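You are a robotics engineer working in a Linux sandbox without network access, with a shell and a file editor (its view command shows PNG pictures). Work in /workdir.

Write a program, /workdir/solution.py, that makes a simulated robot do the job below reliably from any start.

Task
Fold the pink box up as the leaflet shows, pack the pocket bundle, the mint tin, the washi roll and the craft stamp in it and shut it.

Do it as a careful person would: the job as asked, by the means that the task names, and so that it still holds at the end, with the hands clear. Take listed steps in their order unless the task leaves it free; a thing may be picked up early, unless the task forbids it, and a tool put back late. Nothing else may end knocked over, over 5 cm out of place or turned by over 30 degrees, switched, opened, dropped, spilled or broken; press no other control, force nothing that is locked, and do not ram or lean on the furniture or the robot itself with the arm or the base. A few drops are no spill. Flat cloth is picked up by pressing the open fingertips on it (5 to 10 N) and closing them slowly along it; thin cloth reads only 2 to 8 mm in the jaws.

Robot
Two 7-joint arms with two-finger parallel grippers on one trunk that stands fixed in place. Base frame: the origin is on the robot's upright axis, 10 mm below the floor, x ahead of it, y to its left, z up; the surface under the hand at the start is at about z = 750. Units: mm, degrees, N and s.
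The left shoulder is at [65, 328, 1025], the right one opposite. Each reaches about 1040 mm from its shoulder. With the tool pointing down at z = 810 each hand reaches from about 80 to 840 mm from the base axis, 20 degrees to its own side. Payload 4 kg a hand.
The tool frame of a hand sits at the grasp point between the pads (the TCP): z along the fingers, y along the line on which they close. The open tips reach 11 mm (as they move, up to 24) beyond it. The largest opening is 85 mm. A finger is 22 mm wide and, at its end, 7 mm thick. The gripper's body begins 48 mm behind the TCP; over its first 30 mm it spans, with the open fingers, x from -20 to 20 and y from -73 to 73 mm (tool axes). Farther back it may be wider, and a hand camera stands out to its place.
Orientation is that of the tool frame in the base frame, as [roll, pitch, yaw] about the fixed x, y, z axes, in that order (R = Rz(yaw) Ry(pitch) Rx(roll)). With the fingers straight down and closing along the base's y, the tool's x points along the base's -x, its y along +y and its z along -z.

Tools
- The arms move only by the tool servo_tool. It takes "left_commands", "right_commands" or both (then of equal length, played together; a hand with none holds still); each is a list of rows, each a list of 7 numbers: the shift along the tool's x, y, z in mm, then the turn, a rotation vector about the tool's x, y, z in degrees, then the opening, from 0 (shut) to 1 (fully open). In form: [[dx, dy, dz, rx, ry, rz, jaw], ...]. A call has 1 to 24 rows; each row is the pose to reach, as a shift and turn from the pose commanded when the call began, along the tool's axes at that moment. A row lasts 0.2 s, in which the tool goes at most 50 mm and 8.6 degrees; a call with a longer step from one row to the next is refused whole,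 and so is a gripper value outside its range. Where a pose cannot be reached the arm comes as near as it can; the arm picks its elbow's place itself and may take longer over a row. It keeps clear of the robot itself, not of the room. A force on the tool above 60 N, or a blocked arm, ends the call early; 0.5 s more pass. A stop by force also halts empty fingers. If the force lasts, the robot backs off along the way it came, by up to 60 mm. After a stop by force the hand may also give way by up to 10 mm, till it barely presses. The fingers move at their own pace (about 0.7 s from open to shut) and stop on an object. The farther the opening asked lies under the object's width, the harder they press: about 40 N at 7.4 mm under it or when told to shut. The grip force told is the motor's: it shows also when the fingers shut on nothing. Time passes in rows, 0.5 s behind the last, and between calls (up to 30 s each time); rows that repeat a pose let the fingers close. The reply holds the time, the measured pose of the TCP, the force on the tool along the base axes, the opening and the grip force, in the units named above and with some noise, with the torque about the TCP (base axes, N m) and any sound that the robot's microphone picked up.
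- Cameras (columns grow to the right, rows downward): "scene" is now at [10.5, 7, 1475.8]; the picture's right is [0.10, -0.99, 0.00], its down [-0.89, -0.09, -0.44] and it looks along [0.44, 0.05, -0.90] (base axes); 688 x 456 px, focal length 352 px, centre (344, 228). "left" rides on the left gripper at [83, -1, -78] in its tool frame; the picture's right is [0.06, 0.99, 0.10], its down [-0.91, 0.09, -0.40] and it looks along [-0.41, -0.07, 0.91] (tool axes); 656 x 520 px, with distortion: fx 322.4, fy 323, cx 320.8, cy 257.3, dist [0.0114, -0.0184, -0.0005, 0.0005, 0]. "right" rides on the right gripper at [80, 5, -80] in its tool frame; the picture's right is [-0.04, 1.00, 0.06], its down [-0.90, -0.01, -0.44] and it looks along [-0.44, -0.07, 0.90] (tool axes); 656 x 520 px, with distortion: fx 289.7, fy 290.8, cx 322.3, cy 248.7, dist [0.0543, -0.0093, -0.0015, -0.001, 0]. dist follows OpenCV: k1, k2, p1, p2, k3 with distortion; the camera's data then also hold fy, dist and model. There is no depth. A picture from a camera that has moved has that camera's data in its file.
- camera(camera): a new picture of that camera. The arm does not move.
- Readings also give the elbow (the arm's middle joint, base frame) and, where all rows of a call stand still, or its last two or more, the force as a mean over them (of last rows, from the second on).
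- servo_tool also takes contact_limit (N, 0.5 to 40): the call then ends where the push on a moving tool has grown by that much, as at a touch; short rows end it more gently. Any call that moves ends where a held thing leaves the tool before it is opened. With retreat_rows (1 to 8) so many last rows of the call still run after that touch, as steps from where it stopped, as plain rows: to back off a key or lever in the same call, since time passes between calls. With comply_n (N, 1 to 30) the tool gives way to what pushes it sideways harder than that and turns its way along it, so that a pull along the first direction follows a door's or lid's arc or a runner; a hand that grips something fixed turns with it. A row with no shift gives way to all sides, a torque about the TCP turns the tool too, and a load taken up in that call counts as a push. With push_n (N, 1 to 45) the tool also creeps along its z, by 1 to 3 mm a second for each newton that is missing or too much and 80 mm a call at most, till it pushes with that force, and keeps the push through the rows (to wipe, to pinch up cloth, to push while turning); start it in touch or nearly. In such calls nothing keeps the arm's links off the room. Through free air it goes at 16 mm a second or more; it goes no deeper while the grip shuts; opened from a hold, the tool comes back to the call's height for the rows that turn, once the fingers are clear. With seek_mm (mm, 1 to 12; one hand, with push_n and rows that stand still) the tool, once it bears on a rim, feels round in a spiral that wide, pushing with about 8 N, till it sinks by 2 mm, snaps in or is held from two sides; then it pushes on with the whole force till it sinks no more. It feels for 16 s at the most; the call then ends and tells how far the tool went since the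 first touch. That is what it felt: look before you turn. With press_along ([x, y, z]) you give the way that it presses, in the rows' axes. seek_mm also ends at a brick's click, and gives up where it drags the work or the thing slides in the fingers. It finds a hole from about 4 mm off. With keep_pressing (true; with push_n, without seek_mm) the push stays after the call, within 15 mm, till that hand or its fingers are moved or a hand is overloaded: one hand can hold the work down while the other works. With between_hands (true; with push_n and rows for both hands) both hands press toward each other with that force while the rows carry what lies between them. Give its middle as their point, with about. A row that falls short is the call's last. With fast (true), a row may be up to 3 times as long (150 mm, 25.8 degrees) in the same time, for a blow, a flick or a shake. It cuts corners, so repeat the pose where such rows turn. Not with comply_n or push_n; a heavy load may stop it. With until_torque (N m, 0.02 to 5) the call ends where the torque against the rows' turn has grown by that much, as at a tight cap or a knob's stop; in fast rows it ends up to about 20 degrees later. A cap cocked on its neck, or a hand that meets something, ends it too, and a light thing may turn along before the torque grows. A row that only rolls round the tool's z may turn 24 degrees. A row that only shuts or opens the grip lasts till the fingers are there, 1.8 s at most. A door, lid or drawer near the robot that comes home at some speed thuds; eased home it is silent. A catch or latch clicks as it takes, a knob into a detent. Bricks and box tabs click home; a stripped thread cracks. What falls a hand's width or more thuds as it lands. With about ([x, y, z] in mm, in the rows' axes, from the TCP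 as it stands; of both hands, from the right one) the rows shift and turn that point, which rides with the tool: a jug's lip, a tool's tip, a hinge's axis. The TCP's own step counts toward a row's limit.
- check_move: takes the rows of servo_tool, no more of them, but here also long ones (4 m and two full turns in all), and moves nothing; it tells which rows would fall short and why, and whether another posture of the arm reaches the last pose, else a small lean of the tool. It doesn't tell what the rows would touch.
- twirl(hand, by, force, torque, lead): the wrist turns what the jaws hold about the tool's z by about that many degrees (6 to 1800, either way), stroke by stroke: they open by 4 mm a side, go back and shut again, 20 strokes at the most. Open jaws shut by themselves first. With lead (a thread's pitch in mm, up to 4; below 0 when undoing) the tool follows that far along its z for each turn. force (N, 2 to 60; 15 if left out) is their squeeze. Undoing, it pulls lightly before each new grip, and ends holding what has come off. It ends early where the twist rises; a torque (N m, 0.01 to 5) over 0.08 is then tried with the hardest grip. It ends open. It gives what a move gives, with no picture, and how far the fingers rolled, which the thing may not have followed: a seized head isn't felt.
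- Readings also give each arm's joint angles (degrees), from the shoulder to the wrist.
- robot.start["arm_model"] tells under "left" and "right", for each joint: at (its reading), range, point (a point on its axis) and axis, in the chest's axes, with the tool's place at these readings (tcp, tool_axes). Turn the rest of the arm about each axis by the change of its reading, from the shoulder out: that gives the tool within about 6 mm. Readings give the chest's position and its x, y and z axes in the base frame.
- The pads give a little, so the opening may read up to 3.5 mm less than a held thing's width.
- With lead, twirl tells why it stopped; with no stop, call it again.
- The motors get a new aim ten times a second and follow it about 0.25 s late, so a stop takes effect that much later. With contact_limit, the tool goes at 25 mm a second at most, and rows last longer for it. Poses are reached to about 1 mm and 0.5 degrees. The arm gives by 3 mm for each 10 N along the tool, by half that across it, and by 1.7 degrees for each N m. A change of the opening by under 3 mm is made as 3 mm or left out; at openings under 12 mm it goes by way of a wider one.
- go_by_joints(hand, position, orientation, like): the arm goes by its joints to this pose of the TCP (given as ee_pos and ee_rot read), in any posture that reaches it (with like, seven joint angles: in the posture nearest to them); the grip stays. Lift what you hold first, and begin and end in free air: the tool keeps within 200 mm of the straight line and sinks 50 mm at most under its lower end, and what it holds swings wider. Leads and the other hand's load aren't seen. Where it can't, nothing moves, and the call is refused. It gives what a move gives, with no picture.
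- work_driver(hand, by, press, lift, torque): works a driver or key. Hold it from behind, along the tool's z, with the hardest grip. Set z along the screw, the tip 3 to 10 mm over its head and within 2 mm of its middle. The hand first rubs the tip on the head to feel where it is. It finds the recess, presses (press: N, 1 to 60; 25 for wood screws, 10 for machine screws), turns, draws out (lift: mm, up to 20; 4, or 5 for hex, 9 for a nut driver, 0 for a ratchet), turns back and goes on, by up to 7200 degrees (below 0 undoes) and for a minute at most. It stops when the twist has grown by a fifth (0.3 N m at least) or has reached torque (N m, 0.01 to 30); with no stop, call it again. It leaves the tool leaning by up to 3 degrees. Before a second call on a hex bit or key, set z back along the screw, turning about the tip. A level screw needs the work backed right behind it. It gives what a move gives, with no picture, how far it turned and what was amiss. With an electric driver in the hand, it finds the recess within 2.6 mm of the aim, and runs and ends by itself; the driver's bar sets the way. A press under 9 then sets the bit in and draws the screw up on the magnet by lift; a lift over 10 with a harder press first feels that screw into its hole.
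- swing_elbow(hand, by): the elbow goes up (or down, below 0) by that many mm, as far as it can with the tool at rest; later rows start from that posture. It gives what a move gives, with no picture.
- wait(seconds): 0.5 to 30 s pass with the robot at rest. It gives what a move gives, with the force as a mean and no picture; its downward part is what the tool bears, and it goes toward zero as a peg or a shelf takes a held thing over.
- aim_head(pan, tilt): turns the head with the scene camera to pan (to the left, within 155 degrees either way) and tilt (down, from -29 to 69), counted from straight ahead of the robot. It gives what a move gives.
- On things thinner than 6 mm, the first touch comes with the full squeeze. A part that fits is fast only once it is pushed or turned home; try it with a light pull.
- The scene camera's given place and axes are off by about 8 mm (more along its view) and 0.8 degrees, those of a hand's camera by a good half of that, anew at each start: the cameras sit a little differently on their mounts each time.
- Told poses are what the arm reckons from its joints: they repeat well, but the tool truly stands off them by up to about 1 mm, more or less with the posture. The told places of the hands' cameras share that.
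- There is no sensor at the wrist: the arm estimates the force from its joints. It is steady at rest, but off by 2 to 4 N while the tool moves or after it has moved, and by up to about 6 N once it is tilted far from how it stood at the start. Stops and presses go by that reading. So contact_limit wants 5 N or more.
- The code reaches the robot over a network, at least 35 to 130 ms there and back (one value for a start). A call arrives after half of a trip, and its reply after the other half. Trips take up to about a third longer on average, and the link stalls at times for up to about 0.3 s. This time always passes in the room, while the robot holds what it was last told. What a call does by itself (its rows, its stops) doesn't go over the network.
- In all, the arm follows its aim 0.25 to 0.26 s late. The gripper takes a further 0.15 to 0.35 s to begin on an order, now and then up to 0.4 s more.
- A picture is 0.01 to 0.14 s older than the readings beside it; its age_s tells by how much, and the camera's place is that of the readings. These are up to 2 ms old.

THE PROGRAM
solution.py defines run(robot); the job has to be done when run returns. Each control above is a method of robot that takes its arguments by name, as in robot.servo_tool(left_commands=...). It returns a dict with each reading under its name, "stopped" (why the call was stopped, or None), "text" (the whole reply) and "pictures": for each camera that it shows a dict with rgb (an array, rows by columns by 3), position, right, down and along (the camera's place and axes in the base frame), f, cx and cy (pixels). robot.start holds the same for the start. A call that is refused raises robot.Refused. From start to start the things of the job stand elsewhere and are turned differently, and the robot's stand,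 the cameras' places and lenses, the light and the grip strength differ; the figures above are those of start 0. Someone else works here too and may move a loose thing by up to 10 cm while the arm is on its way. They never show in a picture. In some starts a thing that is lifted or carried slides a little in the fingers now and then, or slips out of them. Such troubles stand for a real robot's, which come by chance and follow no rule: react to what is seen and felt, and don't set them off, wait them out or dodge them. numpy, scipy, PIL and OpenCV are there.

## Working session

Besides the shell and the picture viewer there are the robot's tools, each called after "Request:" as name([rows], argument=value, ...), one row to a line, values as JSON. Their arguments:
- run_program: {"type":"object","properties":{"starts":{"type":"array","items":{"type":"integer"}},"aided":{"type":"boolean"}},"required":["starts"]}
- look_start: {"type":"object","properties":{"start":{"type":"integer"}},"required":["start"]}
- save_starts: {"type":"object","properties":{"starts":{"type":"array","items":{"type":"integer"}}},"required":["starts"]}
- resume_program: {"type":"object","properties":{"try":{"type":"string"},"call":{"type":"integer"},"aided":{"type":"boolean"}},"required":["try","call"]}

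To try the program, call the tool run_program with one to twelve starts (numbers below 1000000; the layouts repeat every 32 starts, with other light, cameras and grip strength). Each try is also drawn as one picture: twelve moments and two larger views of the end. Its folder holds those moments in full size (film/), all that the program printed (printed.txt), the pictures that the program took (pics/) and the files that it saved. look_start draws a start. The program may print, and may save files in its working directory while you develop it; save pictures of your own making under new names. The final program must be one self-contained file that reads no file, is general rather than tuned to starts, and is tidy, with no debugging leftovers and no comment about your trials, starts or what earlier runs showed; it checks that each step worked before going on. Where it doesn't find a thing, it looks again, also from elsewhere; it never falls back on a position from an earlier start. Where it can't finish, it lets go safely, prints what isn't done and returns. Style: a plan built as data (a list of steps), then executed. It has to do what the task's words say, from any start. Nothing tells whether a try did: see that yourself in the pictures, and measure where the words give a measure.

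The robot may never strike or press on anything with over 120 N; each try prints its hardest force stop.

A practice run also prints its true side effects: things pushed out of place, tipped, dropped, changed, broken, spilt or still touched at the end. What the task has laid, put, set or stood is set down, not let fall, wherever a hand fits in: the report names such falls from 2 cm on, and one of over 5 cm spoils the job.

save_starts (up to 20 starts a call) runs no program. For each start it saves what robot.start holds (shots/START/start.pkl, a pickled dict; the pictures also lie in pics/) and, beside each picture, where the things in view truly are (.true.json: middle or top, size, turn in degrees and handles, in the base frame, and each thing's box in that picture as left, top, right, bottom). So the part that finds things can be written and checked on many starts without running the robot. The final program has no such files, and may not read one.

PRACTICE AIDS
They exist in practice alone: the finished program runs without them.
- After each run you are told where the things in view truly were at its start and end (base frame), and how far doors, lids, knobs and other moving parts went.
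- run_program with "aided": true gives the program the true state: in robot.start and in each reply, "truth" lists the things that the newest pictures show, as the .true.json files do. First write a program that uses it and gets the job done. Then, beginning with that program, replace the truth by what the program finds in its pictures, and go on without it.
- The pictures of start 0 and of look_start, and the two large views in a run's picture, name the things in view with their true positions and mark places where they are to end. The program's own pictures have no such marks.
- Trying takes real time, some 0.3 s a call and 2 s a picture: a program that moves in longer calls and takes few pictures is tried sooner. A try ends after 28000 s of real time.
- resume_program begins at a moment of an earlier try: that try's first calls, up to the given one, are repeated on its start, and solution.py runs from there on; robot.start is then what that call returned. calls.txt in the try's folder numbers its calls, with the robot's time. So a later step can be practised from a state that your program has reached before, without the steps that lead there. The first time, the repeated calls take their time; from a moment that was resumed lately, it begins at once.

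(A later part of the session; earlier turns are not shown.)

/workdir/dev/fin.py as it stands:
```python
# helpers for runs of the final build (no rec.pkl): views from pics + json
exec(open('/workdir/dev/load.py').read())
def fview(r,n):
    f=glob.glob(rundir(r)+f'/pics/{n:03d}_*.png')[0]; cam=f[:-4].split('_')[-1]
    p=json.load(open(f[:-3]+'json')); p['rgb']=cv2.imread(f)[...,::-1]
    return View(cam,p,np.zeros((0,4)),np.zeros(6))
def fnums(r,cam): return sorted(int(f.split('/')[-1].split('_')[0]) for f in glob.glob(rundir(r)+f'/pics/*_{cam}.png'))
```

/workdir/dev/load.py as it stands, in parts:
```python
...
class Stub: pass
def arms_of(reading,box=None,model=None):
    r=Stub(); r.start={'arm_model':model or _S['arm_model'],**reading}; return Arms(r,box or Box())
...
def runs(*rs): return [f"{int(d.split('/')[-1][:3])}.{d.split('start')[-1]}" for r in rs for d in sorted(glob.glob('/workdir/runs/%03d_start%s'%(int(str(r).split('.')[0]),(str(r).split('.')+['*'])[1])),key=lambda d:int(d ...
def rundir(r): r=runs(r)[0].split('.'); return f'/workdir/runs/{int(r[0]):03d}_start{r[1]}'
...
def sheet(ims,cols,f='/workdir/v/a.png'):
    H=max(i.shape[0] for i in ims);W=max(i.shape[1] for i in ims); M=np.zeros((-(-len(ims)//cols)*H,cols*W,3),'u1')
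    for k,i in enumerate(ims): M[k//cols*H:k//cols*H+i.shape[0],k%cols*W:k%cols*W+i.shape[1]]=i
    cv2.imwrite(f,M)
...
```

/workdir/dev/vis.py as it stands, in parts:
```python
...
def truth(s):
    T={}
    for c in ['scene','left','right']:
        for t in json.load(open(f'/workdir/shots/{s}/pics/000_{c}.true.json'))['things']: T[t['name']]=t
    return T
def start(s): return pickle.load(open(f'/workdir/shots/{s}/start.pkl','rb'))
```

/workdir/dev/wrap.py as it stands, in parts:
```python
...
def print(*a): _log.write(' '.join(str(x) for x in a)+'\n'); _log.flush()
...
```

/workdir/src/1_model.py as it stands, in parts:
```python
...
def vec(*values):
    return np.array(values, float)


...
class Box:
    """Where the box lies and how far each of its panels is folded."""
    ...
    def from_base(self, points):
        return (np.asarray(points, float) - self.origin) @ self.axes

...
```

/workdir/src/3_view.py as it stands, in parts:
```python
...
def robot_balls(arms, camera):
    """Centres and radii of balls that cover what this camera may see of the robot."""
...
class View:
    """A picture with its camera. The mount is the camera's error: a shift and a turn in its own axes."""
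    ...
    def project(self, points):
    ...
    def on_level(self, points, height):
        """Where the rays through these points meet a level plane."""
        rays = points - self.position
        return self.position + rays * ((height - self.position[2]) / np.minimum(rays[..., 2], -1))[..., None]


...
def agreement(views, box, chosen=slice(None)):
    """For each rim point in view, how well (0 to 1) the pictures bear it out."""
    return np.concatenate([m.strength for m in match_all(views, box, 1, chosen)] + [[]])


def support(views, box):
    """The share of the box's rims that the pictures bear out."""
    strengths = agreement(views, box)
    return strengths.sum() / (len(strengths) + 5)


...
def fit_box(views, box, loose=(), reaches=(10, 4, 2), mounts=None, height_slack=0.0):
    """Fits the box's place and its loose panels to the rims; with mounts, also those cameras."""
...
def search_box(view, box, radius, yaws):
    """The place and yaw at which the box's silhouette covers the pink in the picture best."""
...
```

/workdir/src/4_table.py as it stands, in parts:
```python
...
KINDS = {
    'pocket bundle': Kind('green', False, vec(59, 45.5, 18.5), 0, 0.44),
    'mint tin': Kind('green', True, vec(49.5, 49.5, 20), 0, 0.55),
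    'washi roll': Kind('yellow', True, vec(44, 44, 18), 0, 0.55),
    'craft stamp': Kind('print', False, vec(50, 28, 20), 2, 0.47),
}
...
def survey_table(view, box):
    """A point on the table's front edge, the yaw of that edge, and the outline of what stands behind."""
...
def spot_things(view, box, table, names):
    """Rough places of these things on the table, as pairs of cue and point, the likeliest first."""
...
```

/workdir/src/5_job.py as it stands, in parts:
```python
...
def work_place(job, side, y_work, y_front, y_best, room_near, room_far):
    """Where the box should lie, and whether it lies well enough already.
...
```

View /workdir/v/b.png

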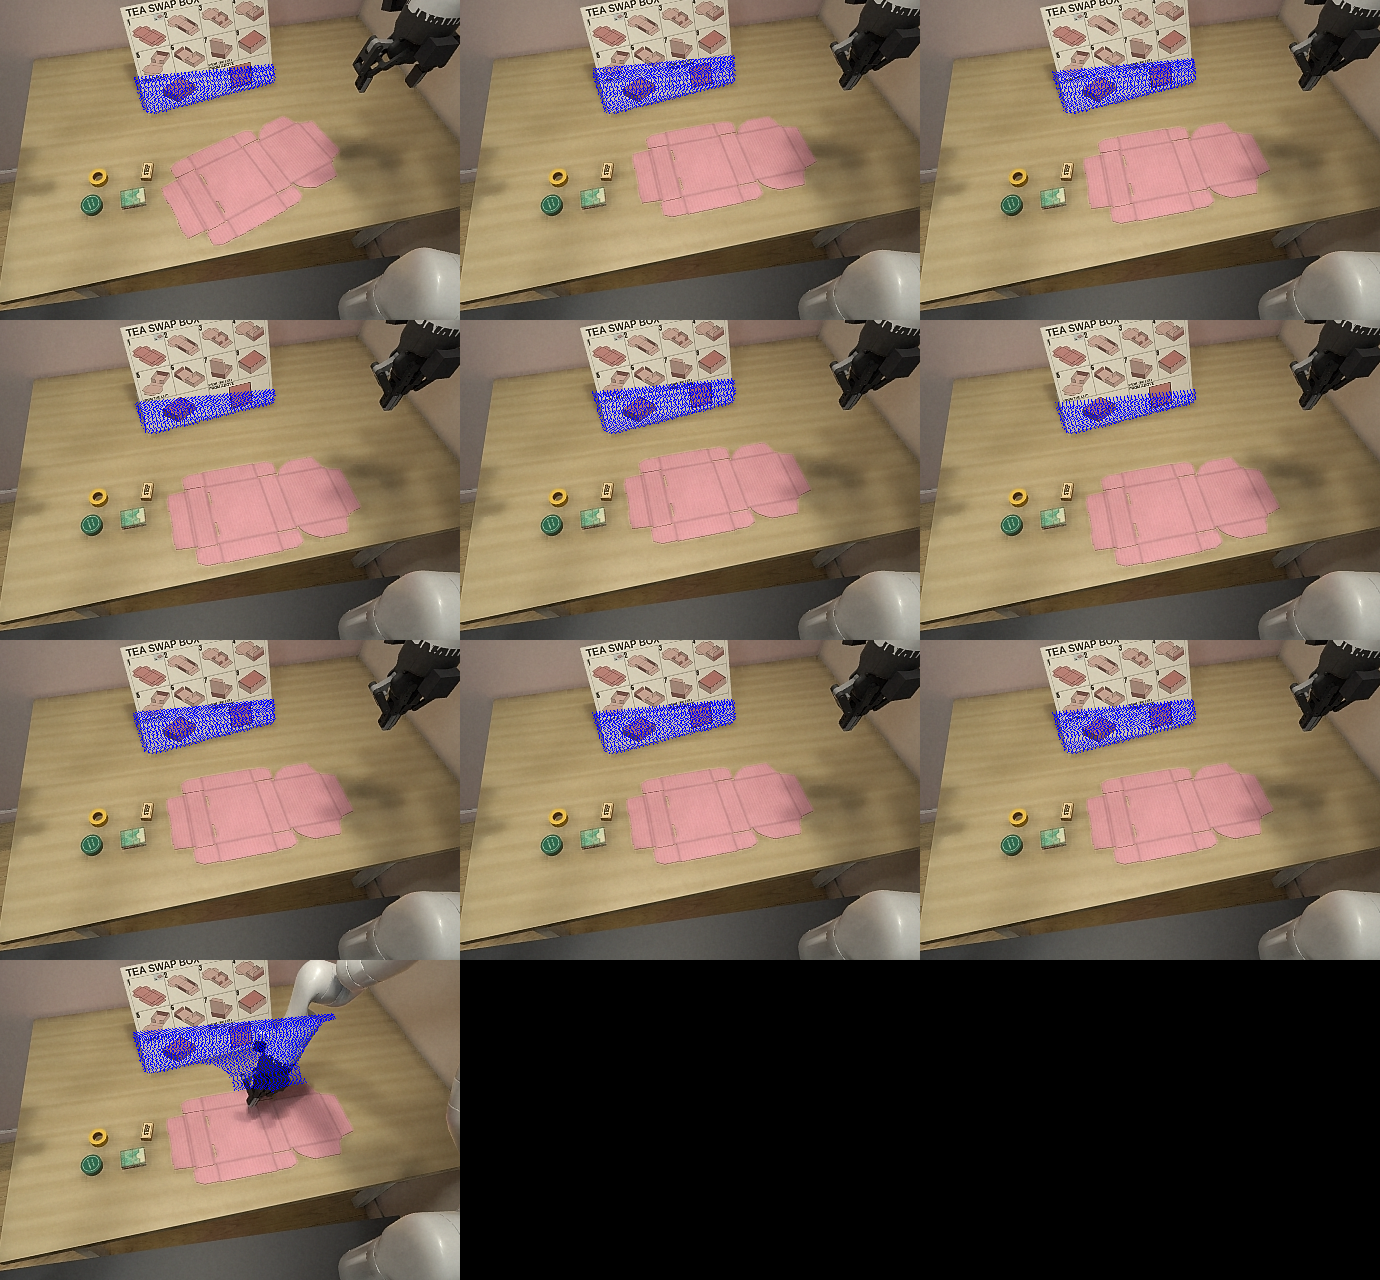

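```bash
cd /workdir && cat > /tmp/a.py <<'E'
exec(open('/workdir/dev/fin.py').read())
r='77.271'
ims=[]
for n in (20,29,47):
  for z in (728,731,733,738):
    v=fview(r,n)
    box=fit_box([v],search_box(v,Box((480,-150,z)),400,range(-40,40,4)),height_slack=0)
    t=survey_table(v,box)
    j=Stub(); j.box=box; j.table=t; j.spots=spot_things(v,box,t,list(KINDS))
    g,good=work_place(j,'near',0,210,-90,150,212)
    fr=Box(box.origin,t.yaw)
    print(n,box.origin,round(box.yaw,1),'edge',fr.from_base(t.edge),t.yaw,'goal',g.origin,good,len(t.behind),fr.from_base(t.behind)[:,0].min())
    im=v.picture['rgb'][...,::-1].copy()
    for p in v.project(t.behind[::5]): cv2.circle(im,(int(p[0]),int(p[1])),0,(255,0,0))
    ims.append(im[40:400,140:])
sheet(ims,4,'/workdir/v/b.png')
E
python3 /tmp/a.py; cat runs/077_start271/pics/020_scene.json | head -50
```

```text
20 [ 473.5 -195.8  728. ] 5.1 edge [-232.    14.6    0. ] 3.6000000000000014 goal [ 397.6 -169.2  728. ] False 20296 12.087175009392826
20 [ 472.  -193.6  731. ] 5.1 edge [-232.    14.6    0. ] 3.6000000000000014 goal [ 454.8 -165.9  731. ] False 14400 244.61587222553771
20 [ 471.  -192.2  733. ] 5.1 edge [-232.    14.6    0. ] 3.6000000000000014 goal [ 455.1 -171.6  733. ] True 14442 242.12080540446698
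20 [ 468.1 -185.5  738. ] 4.8 edge [-232.    14.6    0. ] 3.6000000000000014 goal [ 454.9 -167.6  738. ] True 14509 241.64987650799708
29 [ 457.4 -167.1  728. ] 3.8 edge [-219.6   13.8    0. ] 3.6000000000000014 goal [ 395.9 -170.7  728. ] False 20089 11.930198710569544
29 [ 460.3 -165.2  731. ] 3.6 edge [-222.1   14.     0. ] 3.6000000000000014 goal [ 454.9 -167.5  731. ] True 13453 252.8694002227643
29 [ 455.  -163.7  733. ] 3.8 edge [-217.1   13.7    0. ] 3.6000000000000014 goal [ 454.8 -166.   733. ] True 13136 257.70255756608236
29 [ 454.3 -159.9  738. ] 4.3 edge [-219.6   13.8    0. ] 3.6000000000000014 goal [ 454.8 -167.   738. ] True 13398 252.5554476251177
47 [ 456.7 -169.3  728. ] 3.8 edge [-217.1   13.7    0. ] 3.6000000000000014 goal [ 397.5 -170.3  728. ] False 19875 11.930198710569544
47 [ 455.3 -167.3  731. ] 3.8 edge [-217.1   13.7    0. ] 3.6000000000000014 goal [ 396.3 -170.9  731. ] False 18914 11.930198710569544
47 [ 454.3 -166.   733. ] 3.8 edge [-217.1   13.7    0. ] 3.6000000000000014 goal [ 454.8 -165.7  733. ] True 13113 257.85953386490564
47 [ 451.7 -159.3  738. ] 3.6 edge [-217.1   13.7    0. ] 3.6000000000000014 goal [ 454.8 -166.4  738. ] True 13188 255.05051444618843
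{"position": [21.4, -10.8, 1486.9], "right": [-0.1391, -0.9903, 0.0], "down": [-0.8107, 0.1138, -0.5743], "along": [0.5687, -0.0799, -0.8186], "f": 314.5, "cx": 344.0, "cy": 228.0, "age_s": 0.027}
```

View /workdir/v/b.png

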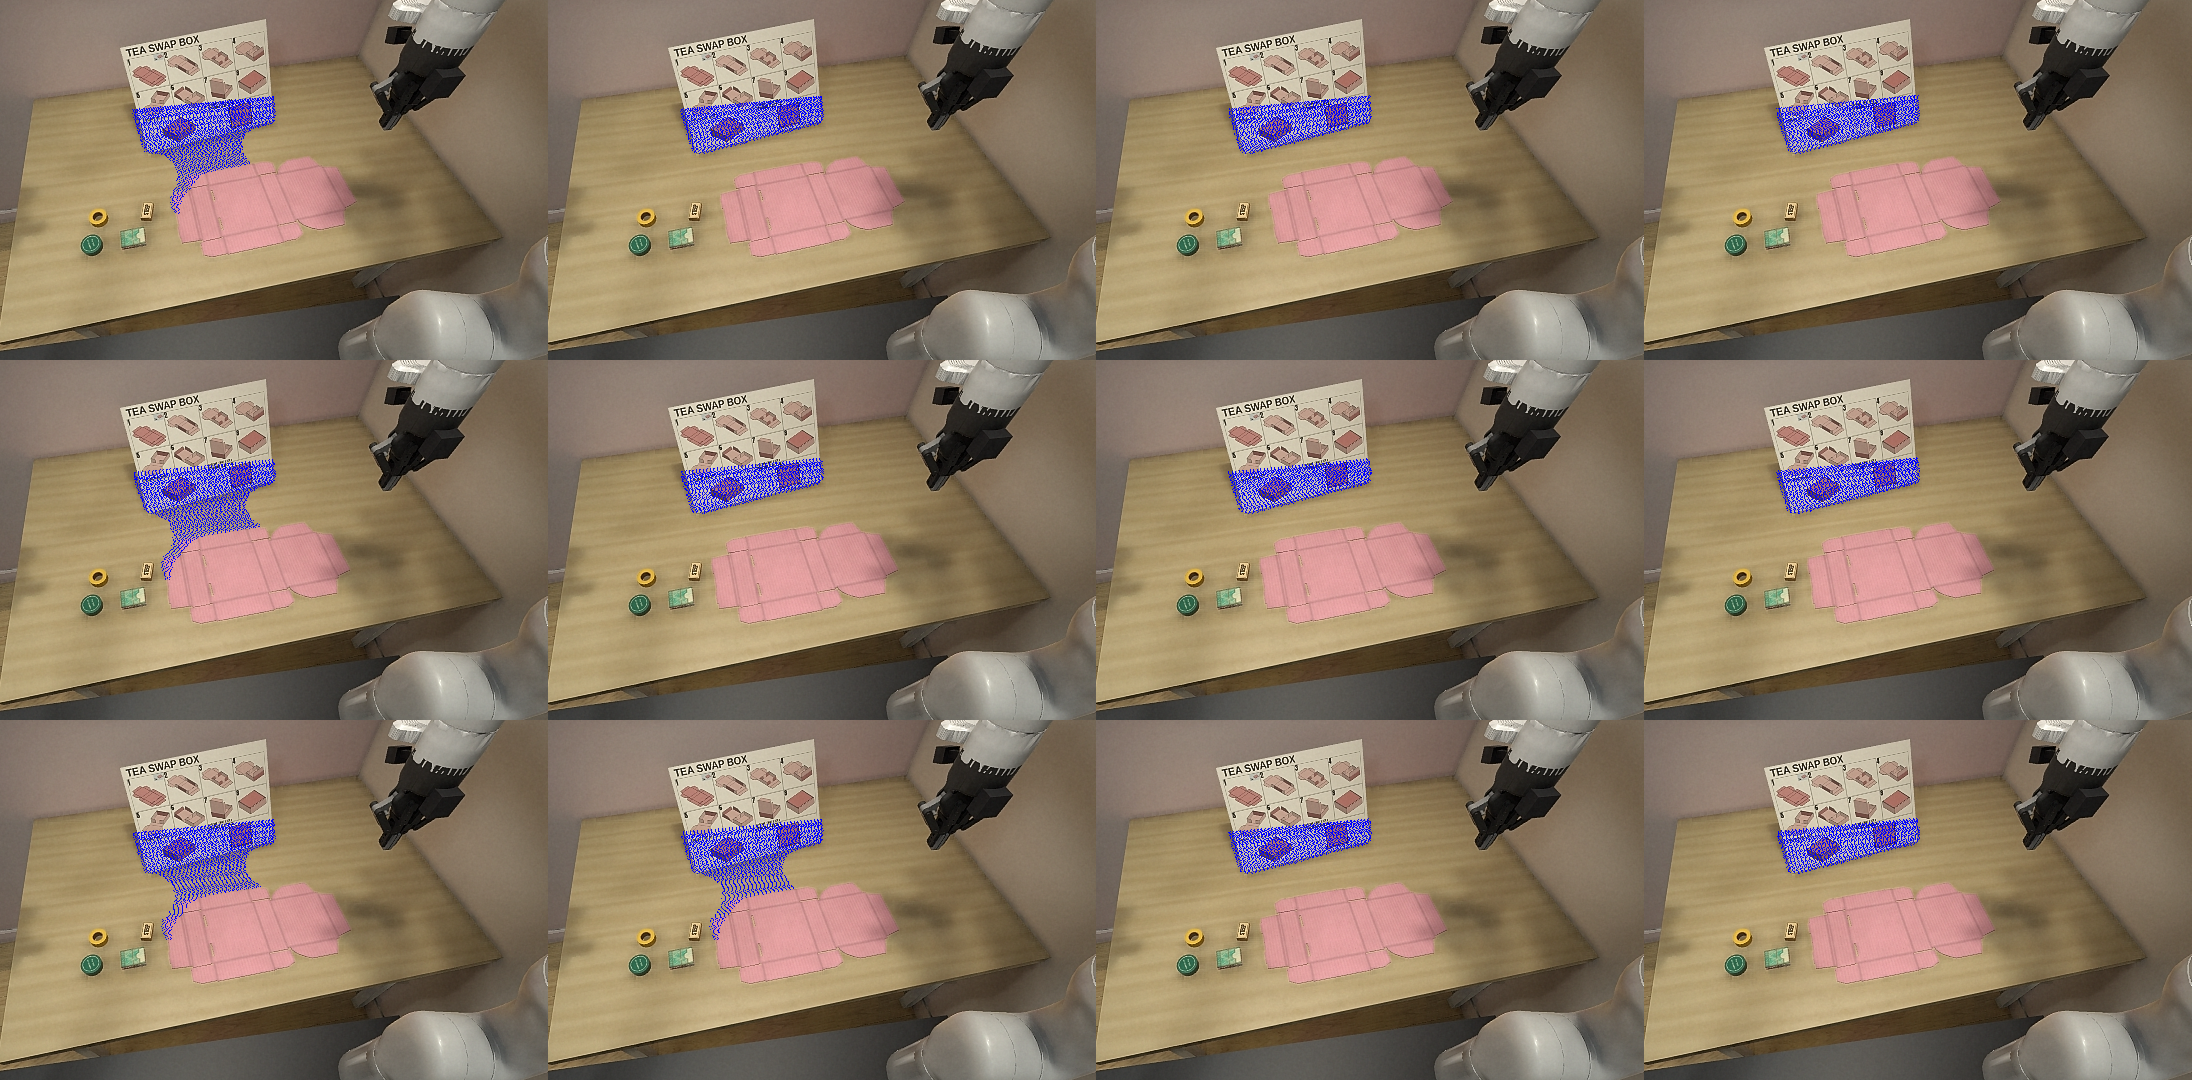

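```bash
cd /workdir && ls shots | wc -l && cat dev/vis.py | head -40 && cat dev/build.py && python3 - <<'E'
import json,glob
f=sorted(glob.glob('/workdir/shots/3/pics/*scene*.true.json'))[0]
print(open(f).read()[:1500])
E
```

```text
52
import numpy as np,cv2,pickle,json
def proj(p,P):
    d=P-p['position']; z=np.maximum(d@p['along'],1e-3); x=d@p['right']/z; y=d@p['down']/z
    k1,k2,p1,p2,k3=p.get('dist',[0]*5); r2=np.minimum(x*x+y*y,3); f=1+k1*r2+k2*r2*r2
    xd=x*f+2*p1*x*y+p2*(r2+2*x*x); yd=y*f+p1*(r2+2*y*y)+2*p2*x*y
    return xd*p['f']+p['cx'],yd*p.get('fy',p['f'])+p['cy']
def truth(s):
    T={}
    for c in ['scene','left','right']:
        for t in json.load(open(f'/workdir/shots/{s}/pics/000_{c}.true.json'))['things']: T[t['name']]=t
    return T
def start(s): return pickle.load(open(f'/workdir/shots/{s}/start.pkl','rb'))
#!/usr/bin/env python3
# build.py final | [last=N] [cheat=1] [res=RUN:STEP] [tries=N] [extra=file]
import sys,glob,pickle,base64
a=dict(x.split('=') if '=' in x else (x,1) for x in sys.argv[1:])
s=''.join(open(f).read() for f in sorted(glob.glob('/workdir/src/[0-9]*.py')))
if 'final' not in a:
    st=None
    if 'res' in a:
        r,k=a['res'].split(':'); d=glob.glob('/workdir/runs/%03d_start%s'%(int(r.split('.')[0]),(r.split('.')+['*'])[1]))[0]; b=pickle.load(open(d+'/rec.pkl','rb'))['states'][int(k)]
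        st=base64.b64encode(b); print('resume',d.split('/')[-1],'call',pickle.loads(b)['n'])
    s+=open('/workdir/dev/wrap.py').read()+f"STATE={st!r}\nLAST={a.get('last')}\nCHEAT={a.get('cheat',0)}\n"+(f"TRIES={a['tries']}\n" if 'tries' in a else '')
    if 'extra' in a: s+=open(a['extra']).read()
compile(s,'s','exec'); open('/workdir/solution.py','w').write(s)
{"time_s": 0.0, "things": [{"name": "pink box", "centre": [444.0, -170.0, 737.0], "size": [163.0, 153.0, 3.0], "yaw": 177.0, "tilt": 0, "foot_top_z": [736.0, 739.0], "box": [398, 199, 457, 260]}, {"name": "pocket bundle", "centre": [429.0, 64.0, 745.0], "size": [58.0, 44.0, 18.0], "yaw": -117.0, "tilt": 0, "foot_top_z": [736.0, 753.0], "box": [330, 210, 356, 234]}, {"name": "pink box inside", "top": [444.0, -172.0, 739.0], "size": [136.0, 116.0], "yaw": 177.0}, {"name": "mint tin", "centre": [495.0, 166.0, 745.0], "size": [48.0, 48.0, 19.0], "yaw": 39.0, "tilt": 0, "foot_top_z": [736.0, 755.0], "box": [303, 189, 320, 206]}, {"name": "washi roll", "centre": [515.0, 58.0, 745.0], "size": [45.0, 45.0, 18.0], "yaw": 25.0, "tilt": 0, "foot_top_z": [736.0, 754.0], "box": [341, 188, 357, 205]}, {"name": "craft stamp", "centre": [398.0, 171.0, 746.0], "size": [50.0, 28.0, 20.0], "yaw": 159.0, "tilt": 0, "foot_top_z": [736.0, 756.0], "box": [294, 216, 312, 237]}, {"name": "pink box back wall", "centre": [439.0, -272.0, 737.0], "moves": "turns", "axis": [-1.0, 0.05, 0.0], "pivot": [440.0, -247.0, 737.0], "now": -0.0, "shut_open": [90.0, 0.0], "box": [457, 207, 476, 263]}, {"name": "pink box left back ear", "centre": [545.0, -276.0, 737.0], "handles": [[534.0, -297.0, 737.0]], "moves": "turns", "axis": [-1.0, 0.05, 0.0], "pivot": [547.0, -249.0, 737.0], "now": 0.0, "shut_open": [90.0, 0.0], "box": [455, 194, 476, 209]}, {"name":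 "pink box left side", "centre": [550.0, -176.0, 737.0], "m
```

```bash
cd /workdir && cat > /tmp/a.py <<'E'
exec(open('/workdir/dev/fin.py').read())
for r in runs(77):
    n=fnums(r,'scene')[1]
    v=fview(r,n)
    box=fit_box([v],search_box(v,Box((480,-150,745)),400,range(-40,40,4)),height_slack=10)
    print(r,box.origin,round(support([v],box),2),[round(support([v],fit_box([v],Box(v.on_level(box.origin,box.origin[2]+d),box.yaw),reaches=(12,5,5,2))),2) for d in (-40,-30,-20,-10,10,20,30,40)])
E
python3 /tmp/a.py; nproc
```

```text
77.256 [475.2 -98.6 762.2] 0.97 [np.float64(0.85), np.float64(0.91), np.float64(0.97), np.float64(0.97), np.float64(0.97), np.float64(0.97), np.float64(0.87), np.float64(0.81)]
77.259 [ 453.7 -179.6  742.6] 0.97 [np.float64(0.85), np.float64(0.89), np.float64(0.97), np.float64(0.97), np.float64(0.97), np.float64(0.93), np.float64(0.86), np.float64(0.83)]
77.261 [ 615.4 -245.2  758.1] 0.97 [np.float64(0.82), np.float64(0.87), np.float64(0.94), np.float64(0.97), np.float64(0.97), np.float64(0.95), np.float64(0.84), np.float64(0.77)]
77.263 [ 682.8 -251.4  744.3] 0.97 [np.float64(0.85), np.float64(0.9), np.float64(0.97), np.float64(0.97), np.float64(0.97), np.float64(0.96), np.float64(0.87), np.float64(0.82)]
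77.264 [ 449.6 -136.4  739.4] 0.97 [np.float64(0.86), np.float64(0.88), np.float64(0.97), np.float64(0.97), np.float64(0.97), np.float64(0.94), np.float64(0.85), np.float64(0.82)]
77.266 [ 416.9 -357.1  736.9] 0.97 [np.float64(0.84), np.float64(0.87), np.float64(0.94), np.float64(0.97), np.float64(0.97), np.float64(0.95), np.float64(0.84), np.float64(0.78)]
77.267 [ 441.  -236.7  741.8] 0.97 [np.float64(0.85), np.float64(0.91), np.float64(0.97), np.float64(0.97), np.float64(0.97), np.float64(0.88), np.float64(0.83), np.float64(0.8)]
77.271 [ 409.7 -146.8  760. ] 0.97 [np.float64(0.82), np.float64(0.86), np.float64(0.9), np.float64(0.97), np.float64(0.97), np.float64(0.92), np.float64(0.83), np.float64(0.72)]
77.272 [483.1 -16.6 745. ] 0.97 [np.float64(0.86), np.float64(0.9), np.float64(0.97), np.float64(0.97), np.float64(0.97), np.float64(0.97), np.float64(0.9), np.float64(0.83)]
77.273 [ 415.1 -238.8  754.1] 0.97 [np.float64(0.83), np.float64(0.87), np.float64(0.97), np.float64(0.97), np.float64(0.97), np.float64(0.92), np.float64(0.84), np.float64(0.8)]
77.274 [ 411.1 -177.   772.4] 0.97 [np.float64(0.77), np.float64(0.86), np.float64(0.96), np.float64(0.97), np.float64(0.97), np.float64(0.95), np.float64(0.84), np.float64(0.65)]
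77.275 [ 521.9 -216.8  743.3] 0.97 [np.float64(0.84), np.float64(0.88), np.float64(0.95), np.float64(0.97), np.float64(0.97), np.float64(0.93), np.float64(0.85), np.float64(0.81)]
2
```

```bash
cd /workdir && cat dev/wrap.py | head -70; cat > /tmp/a.py <<'E'
exec(open('/workdir/dev/fin.py').read())
E=[]
for s in sorted(int(x) for x in os.listdir('/workdir/shots')):
    S=start(s); T=truth(s)
    if 'pink box' not in T: continue
    t=T['pink box']; c=vec(*t['centre'][:2],t['foot_top_z'][0])
    v=View('scene',S['pictures']['scene'],robot_balls(arms_of(S,model=S['arm_model']),'scene'),np.zeros(6))
    box=fit_box([v],search_box(v,Box(c,t['yaw']-180),60,range(-4,5,2)),height_slack=10,reaches=(20,10,4,2))
    a=agreement([v],box).sum()
    print(s,box.origin-c,round(a),c[2])
    if a>110: E.append(box.origin-c)
E=np.array(E); print(E.mean(0),E.std(0),E.min(0),E.max(0))
E
python3 /tmp/a.py
```

```text
# ======== dev wrapper
import pickle,base64,traceback,time
_log=open('log.txt','w')
def print(*a): _log.write(' '.join(str(x) for x in a)+'\n'); _log.flush()
TN=lambda n:n.replace('pink box ','').replace('left','far').replace('right','near').replace('lid ','')
def fmt(v,d=0): return '['+','.join(f'{x:.{d}f}' for x in v)+']'
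class Proxy:
    def __init__(s,r):
        s.r=r; s.n=0; s.Refused=r.Refused; s.start=r.start; s.T={}; s.age={}; s.clock=0; s.job=None; s.old={}; s.note(r.start)
    def note(s,x):
        t=x.get('truth') or []; t=t['things'] if isinstance(t,dict) else t
        for k in t: s.T[TN(k['name'])]=k; s.age[TN(k['name'])]=s.n
        s.clock=x.get('clock',s.clock)
    def box(s):
        T=s.T
        if 'pink box' not in T: return None
        A=[(0,0)];B=[T['pink box']['centre'][:2]]
        for k in ('far side','near side','front wall','back wall'):
            if k in T and s.age[k]>=s.age['pink box']: A.append(PANELS[k].hinge[:2]);B.append(T[k]['pivot'][:2])
        yaw=T['pink box']['yaw']%360-180; c=(np.array(B)-np.array(A)@turn(yaw*Z)[:2,:2].T).mean(0)
        return Box((*c,(T['pink box']['foot_top_z'][0]+T['pink box']['centre'][2]-1.5)/2),yaw,{k:v['now'] for k,v in T.items() if 'now' in v})
    def __getattr__(s,k):
        f=getattr(s.r,k)
        def g(**a):
            try: x=f(**a)
            except s.Refused as e: print('  REFUSED',k,e); raise
            s.n+=1; s.note(x)
            for h in HANDS:
                if h+'_joint angles' in x:
                    fl=x[h+'_joint angles'][5]<-10
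                    if fl!=s.old.get('fl'+h,False): print(f'  #{s.n}',h,'FLIPPED' if fl else 'unflipped',fmt(x[h+'_joint angles']))
                    s.old['fl'+h]=fl
            ex=' | '.join(l for l in x['text'].split('\n') if l and not l.startswith(('clock','stops so far','left_','right_','chest','head pan','left joints allow','right joints allow','hardest press')))
            if k!='camera' and ex and 'as much as was asked' not in ex: print(f'  #{s.n} NOTE',ex.replace('the commanded pose is now the measured one','')[:170])
            if k in('servo_tool','wait') and s.job:
                A=s.job.arms; old=A.reading; A.reading=x
                an={''.join(w[0] for w in k.split()):v['now'] for k,v in s.T.items() if 'now' in v and k!='far wing'}
                if 'far wing' in s.T: an['Fw']=s.T['far wing']['now']
                ch={k:v for k,v in an.items() if abs(v-s.old.get(k,0))>1.9}; s.old.update(ch)
                t=s.box(); bx=''
                if t is not None:
                    d=vec(*s.job.box.from_base(t.origin)[:2],t.yaw-s.job.box.yaw); q=vec(*t.origin[:2],t.yaw)
                    if norm(q-s.old.get('box',0))>1.4: s.old['box']=q; bx='box'+fmt(d,1)
                for k2 in KINDS:
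                    if k2 in s.T:
                        q=vec(*s.T[k2]['centre'])
                        if norm(q-s.old.get(k2,q))>1.9 or k2 not in s.old: s.old[k2]=q; bx+=f" {k2.split()[1]}{fmt(s.job.box.from_base(q))}{s.T[k2]['yaw']-s.job.box.yaw:.0f}"+(f"/tilt{s.T[k2]['tilt']:.0f}" if s.T[k2].get('tilt') else '')
                print(f'    .{s.n}',*[f"{h[0]}{fmt(A.tip(h),1)} F{fmt(A.force(h))}"+(f" g{A.gap(h):.1f}/{x[h+'_finger_force']:.0f}" if A.gap(h)>1 else '') for h in HANDS if h+'_commands' in a],*[f'{k}={v:.0f}' for k,v in ch.items()],bx); A.reading=old
            return x
        return g
REC=[]
_view=Job.view
def view(s,c):
    v=_view(s,c); v.n=s.robot.n
    REC.append(dict(kind='view',n=v.n,cam=c,pic={k:x for k,x in v.picture.items() if k!='rgb'},balls=v.balls,mount=s.mounts[c].copy(),T=dict(s.robot.T),box=vars(s.box.folded({})),table=s.table and tuple(s.table),unpacked=list(s.unpacked))); return v
Job.view=view
def cmp(s,panels=()):
    t=s.robot.box(); b=s.box; o=f"#{s.robot.n} t={s.robot.clock:.0f} {fmt(b.origin)}{b.yaw:.1f}"
    if s.views: a=agreement(s.views,b); o+=f" s{a.sum()/(len(a)+1e-9):.2f}"
    if t is None: return o+' '+' '.join(f"{k}={b.angles[k]:.0f}" for k in panels)
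    return o+f" e{fmt([*(b.origin-t.origin),b.yaw-t.yaw],1)} "+' '.join(f"{k}={b.angles[k]:.0f}/{t.angles[k]:.0f}" for k in PANELS if k in panels or (abs(b.angles[k]-t.angles[k])>7 and s.robot.age.get(k,0)>s.robot.n-3))
_look=Job.look
def look(s,*p,**k):
    r=dict(kind='look',panels=p,before=vars(s.box.folded({})),loose=list(s.loose),mounts={c:m.copy() for c,m in s.mounts.items()}); REC.append(r)
    try: x=_look(s,*p,**k)
    finally:
        t=s.robot.box(); r.update(views=[v.n for v in s.views],true=t and vars(t),after=vars(s.box.folded({})),fresh=[k for k,n in s.robot.age.items() if n>s.robot.n-len(s.views)]); print('  look',cmp(s,p))
    if t and CHEAT:
        if norm((t.origin-s.box.origin)[:2])>(4 if s.mounts['left'].any() else 35): s.box.origin[:2]=t.origin[:2]; s.box.yaw=t.yaw; print('  CHEAT pose')
0 [ 2.7  7.7 -6.5] 185 750.0
1 [18.6  0.   3.9] 183 731.0
2 [-0.2 -8.3  4.4] 182 739.0
3 [ 4.  -0.9  7.4] 183 736.0
4 [-2.4  6.8 13.4] 183 743.0
5 [ 8.3 -3.1  0.8] 136 732.0
6 [-4.5 20.7  5.4] 182 737.0
7 [ 4.2 -1.2  6.1] 166 733.0
8 [-17.3   1.3   0.4] 186 733.0
9 [15.5 11.1 -7.2] 183 731.0
10 [ 7.   9.5 -0.7] 168 737.0
11 [-1.5  1.4  7.8] 181 745.0
12 [ 2.4  2.4 -7.5] 179 748.0
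13 [ 7.5 10.  18. ] 183 748.0
14 [ 7.5 13.2 -4. ] 183 732.0
15 [-7.2 -7.   3.3] 183 732.0
16 [14.5 -1.3  0.7] 153 745.0
17 [  5.1   9.6 -11.2] 184 750.0
18 [-3.  14.7 -2.2] 185 746.0
19 [  9.7 -11.   21.4] 176 739.0
20 [ 0.9 16.8  5.1] 181 730.0
21 [ 6.6 -3.6 -0.9] 183 746.0
22 [ 12.  -13.5   8.9] 179 736.0
23 [-0.4 11.3 -3.8] 121 742.0
24 [ 5.5  8.  -0.5] 182 749.0
25 [ 0.9 -4.5 10.9] 184 740.0
26 [ -3.9   3.4 -12.3] 183 749.0
27 [ 2.4 -3.6  2.2] 174 743.0
28 [6.1 7.7 6.8] 181 738.0
29 [ 3.2 -3.4  9.1] 183 749.0
30 [5.3 4.  5.1] 146 738.0
31 [ 1.4  2.8 12.2] 116 735.0
100 [-11.3 -21.2  25.5] 123 743.0
101 [ 5.3  0.5 -2.8] 142 732.0
102 [-8.6 -2.   7. ] 131 737.0
103 [ -1.8 -16.1  19.8] 139 733.0
104 [12.3 15.4  0.7] 182 733.0
105 [-6.8 15.8  6.1] 183 731.0
106 [-0.9 13.9  9.6] 93 737.0
107 [  2.    9.  -11.8] 183 745.0
108 [-3.9 11.5 -2.6] 168 748.0
109 [-4.4  1.7  9.1] 183 748.0
110 [  3.4 -10.9  11.2] 183 732.0
111 [ 1.8 -3.3  6.6] 183 732.0
112 [ 18.2 -16.1  20.7] 153 745.0
113 [ 6.5  7.8 -9.5] 183 750.0
114 [16.5 -4.8  9.4] 186 746.0
115 [ 7.1 21.  -3.8] 183 739.0
116 [-7.5  2.8  3.1] 183 730.0
117 [ 0.6  3.1 -9.5] 182 746.0
118 [13.  -0.6 -7.6] 181 736.0
119 [6.  3.7 9.2] 95 742.0
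[3.1 2.3 3.4] [7.5 9.5 8.9] [-17.3 -21.2 -12.3] [18.6 21.  25.5]
```

```bash
cd /workdir && cat > /tmp/a.py <<'E'
exec(open('/workdir/dev/fin.py').read())
def tile(r,n):
    im=cv2.resize(cv2.imread(glob.glob(rundir(r)+f'/pics/{n:03d}_*.png')[0]),(328,260),interpolation=cv2.INTER_AREA)
    cv2.putText(im,f'{r} {n}',(5,20),0,0.6,(0,255,255),2); return im
ims=[tile('77.271',n) for n in (411,414,416,418)]+[tile('77.272',fnums('77.272','left')[-3])]
N=fnums('77.275','left'); print(N[-40:])
ims+=[tile('77.275',n) for n in N[-34:-14]]
sheet(ims,5)
E
python3 /tmp/a.py
```

```text
[351, 360, 365, 367, 369, 371, 373, 375, 377, 380, 382, 384, 386, 388, 390, 393, 395, 397, 399, 401, 411, 417, 419, 421, 423, 425, 428, 431, 437, 443, 445, 448, 454, 460, 462, 465, 471, 477, 481, 503]
```

View /workdir/v/a.png

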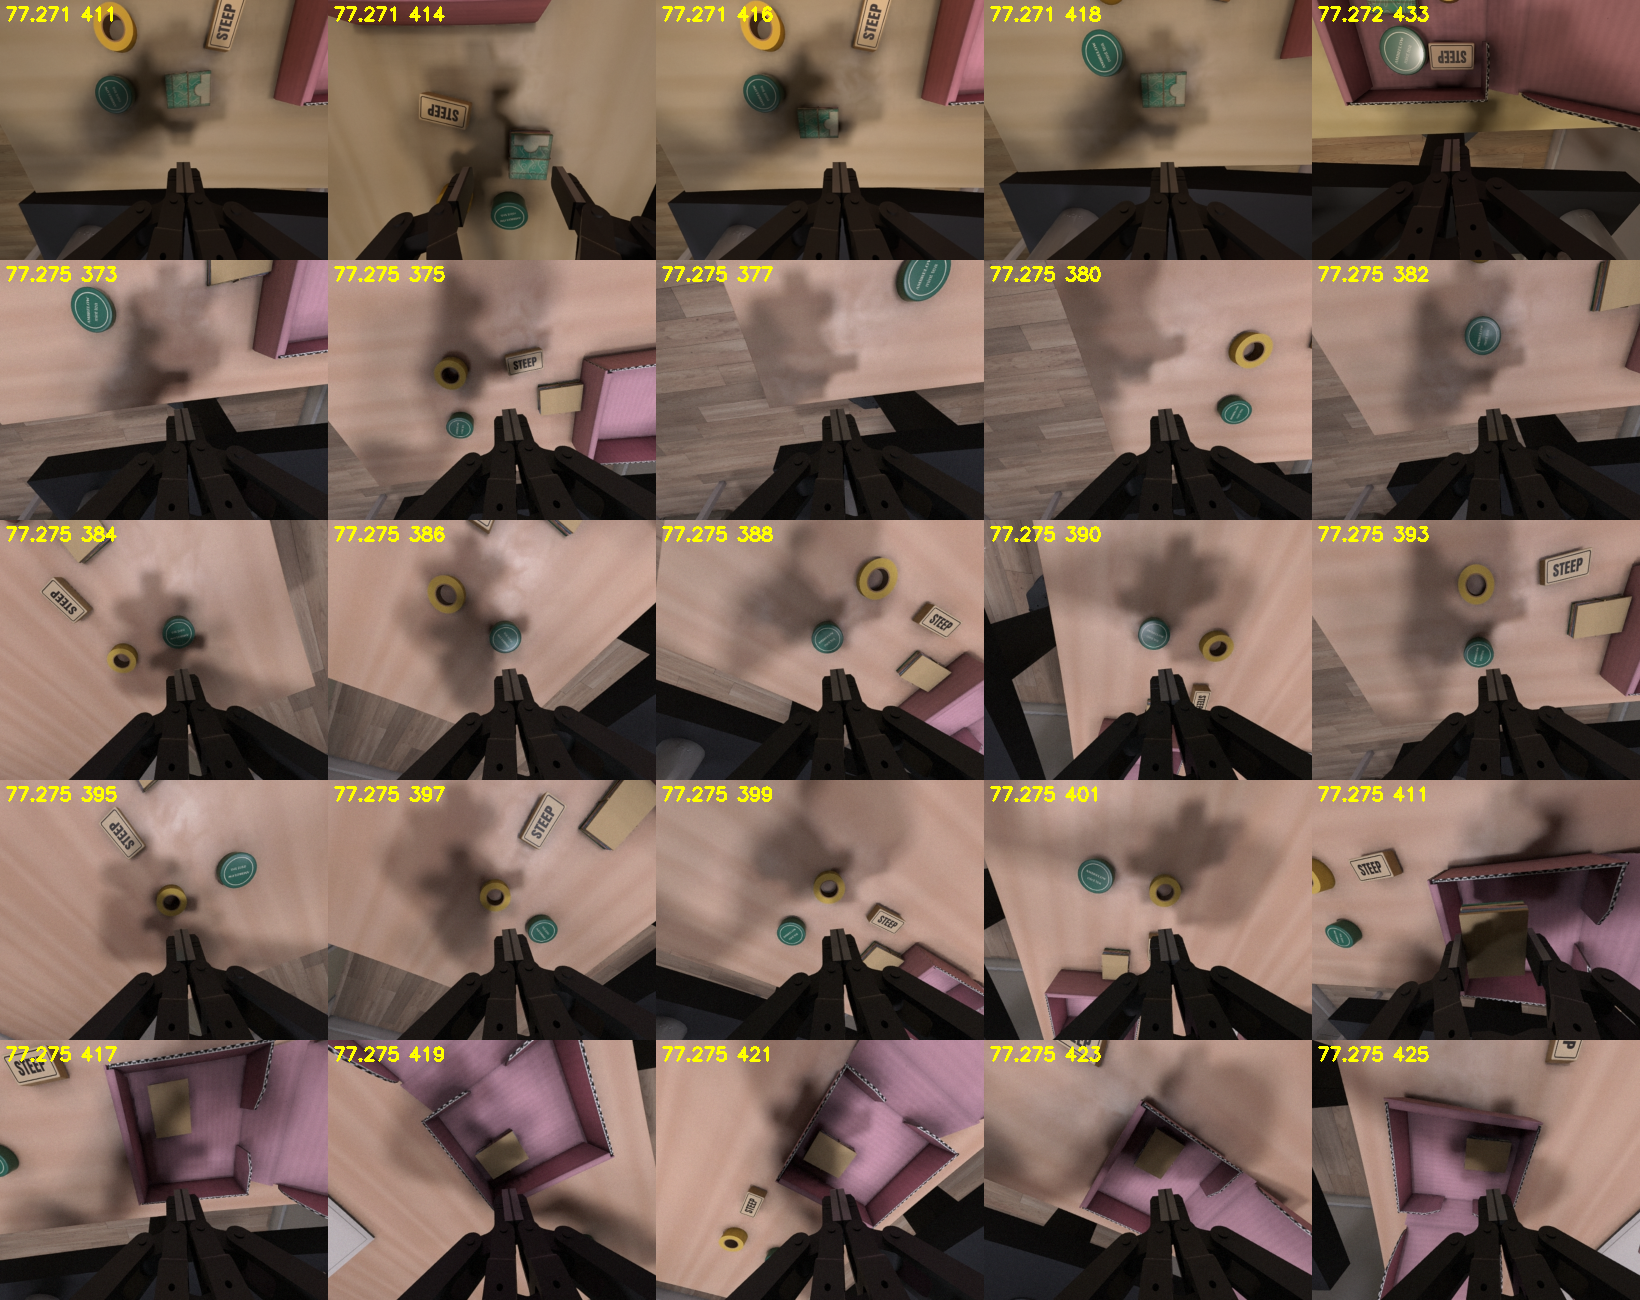

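View /workdir/runs/077_start275/film.png

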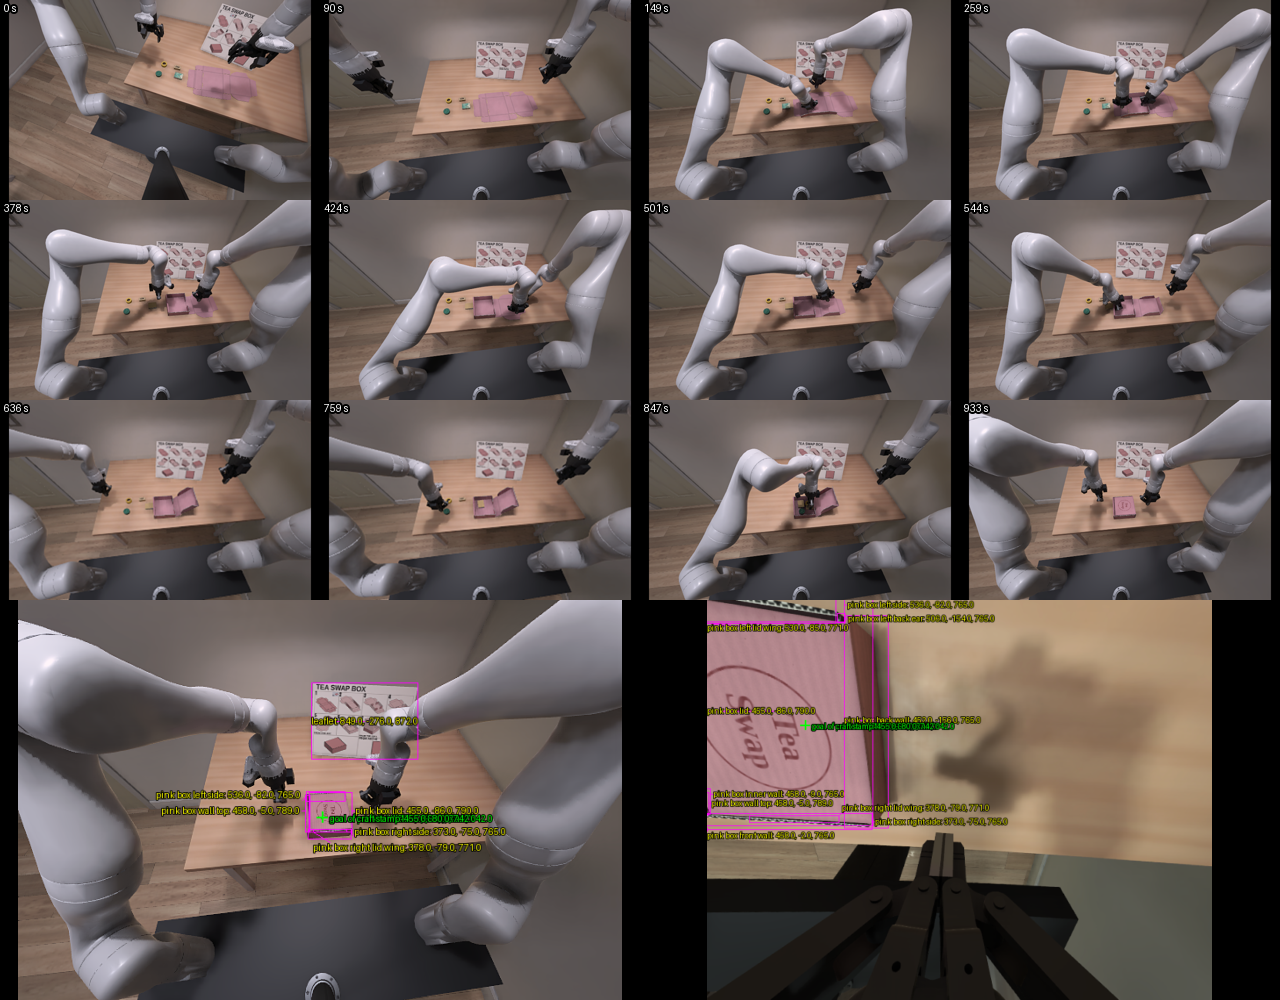

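```bash
cd /workdir && cat > /tmp/a.py <<'E'
exec(open('/workdir/dev/fin.py').read())
r='77.275'
N=fnums(r,'scene'); print(N)
def tile(r,n):
    im=cv2.imread(glob.glob(rundir(r)+f'/pics/{n:03d}_*.png')[0])[140:340,150:480].copy()
    cv2.putText(im,f'{n}',(5,20),0,0.6,(0,255,255),2); return im
sheet([tile(r,n) for n in N[:36]],6,'/workdir/v/b.png')
E
python3 /tmp/a.py
```

```text
[0, 8, 10, 20, 48, 50, 52, 58, 69, 79, 84, 89, 99, 108, 113, 118, 127, 131, 140, 145, 150, 159, 163, 172, 177, 182, 191, 205, 230, 234, 236, 243, 245, 250, 259, 269, 277, 281, 283, 288, 297, 305, 310, 315, 324, 332, 336, 341, 350, 359, 363, 410, 436, 453, 470, 480, 502]
```

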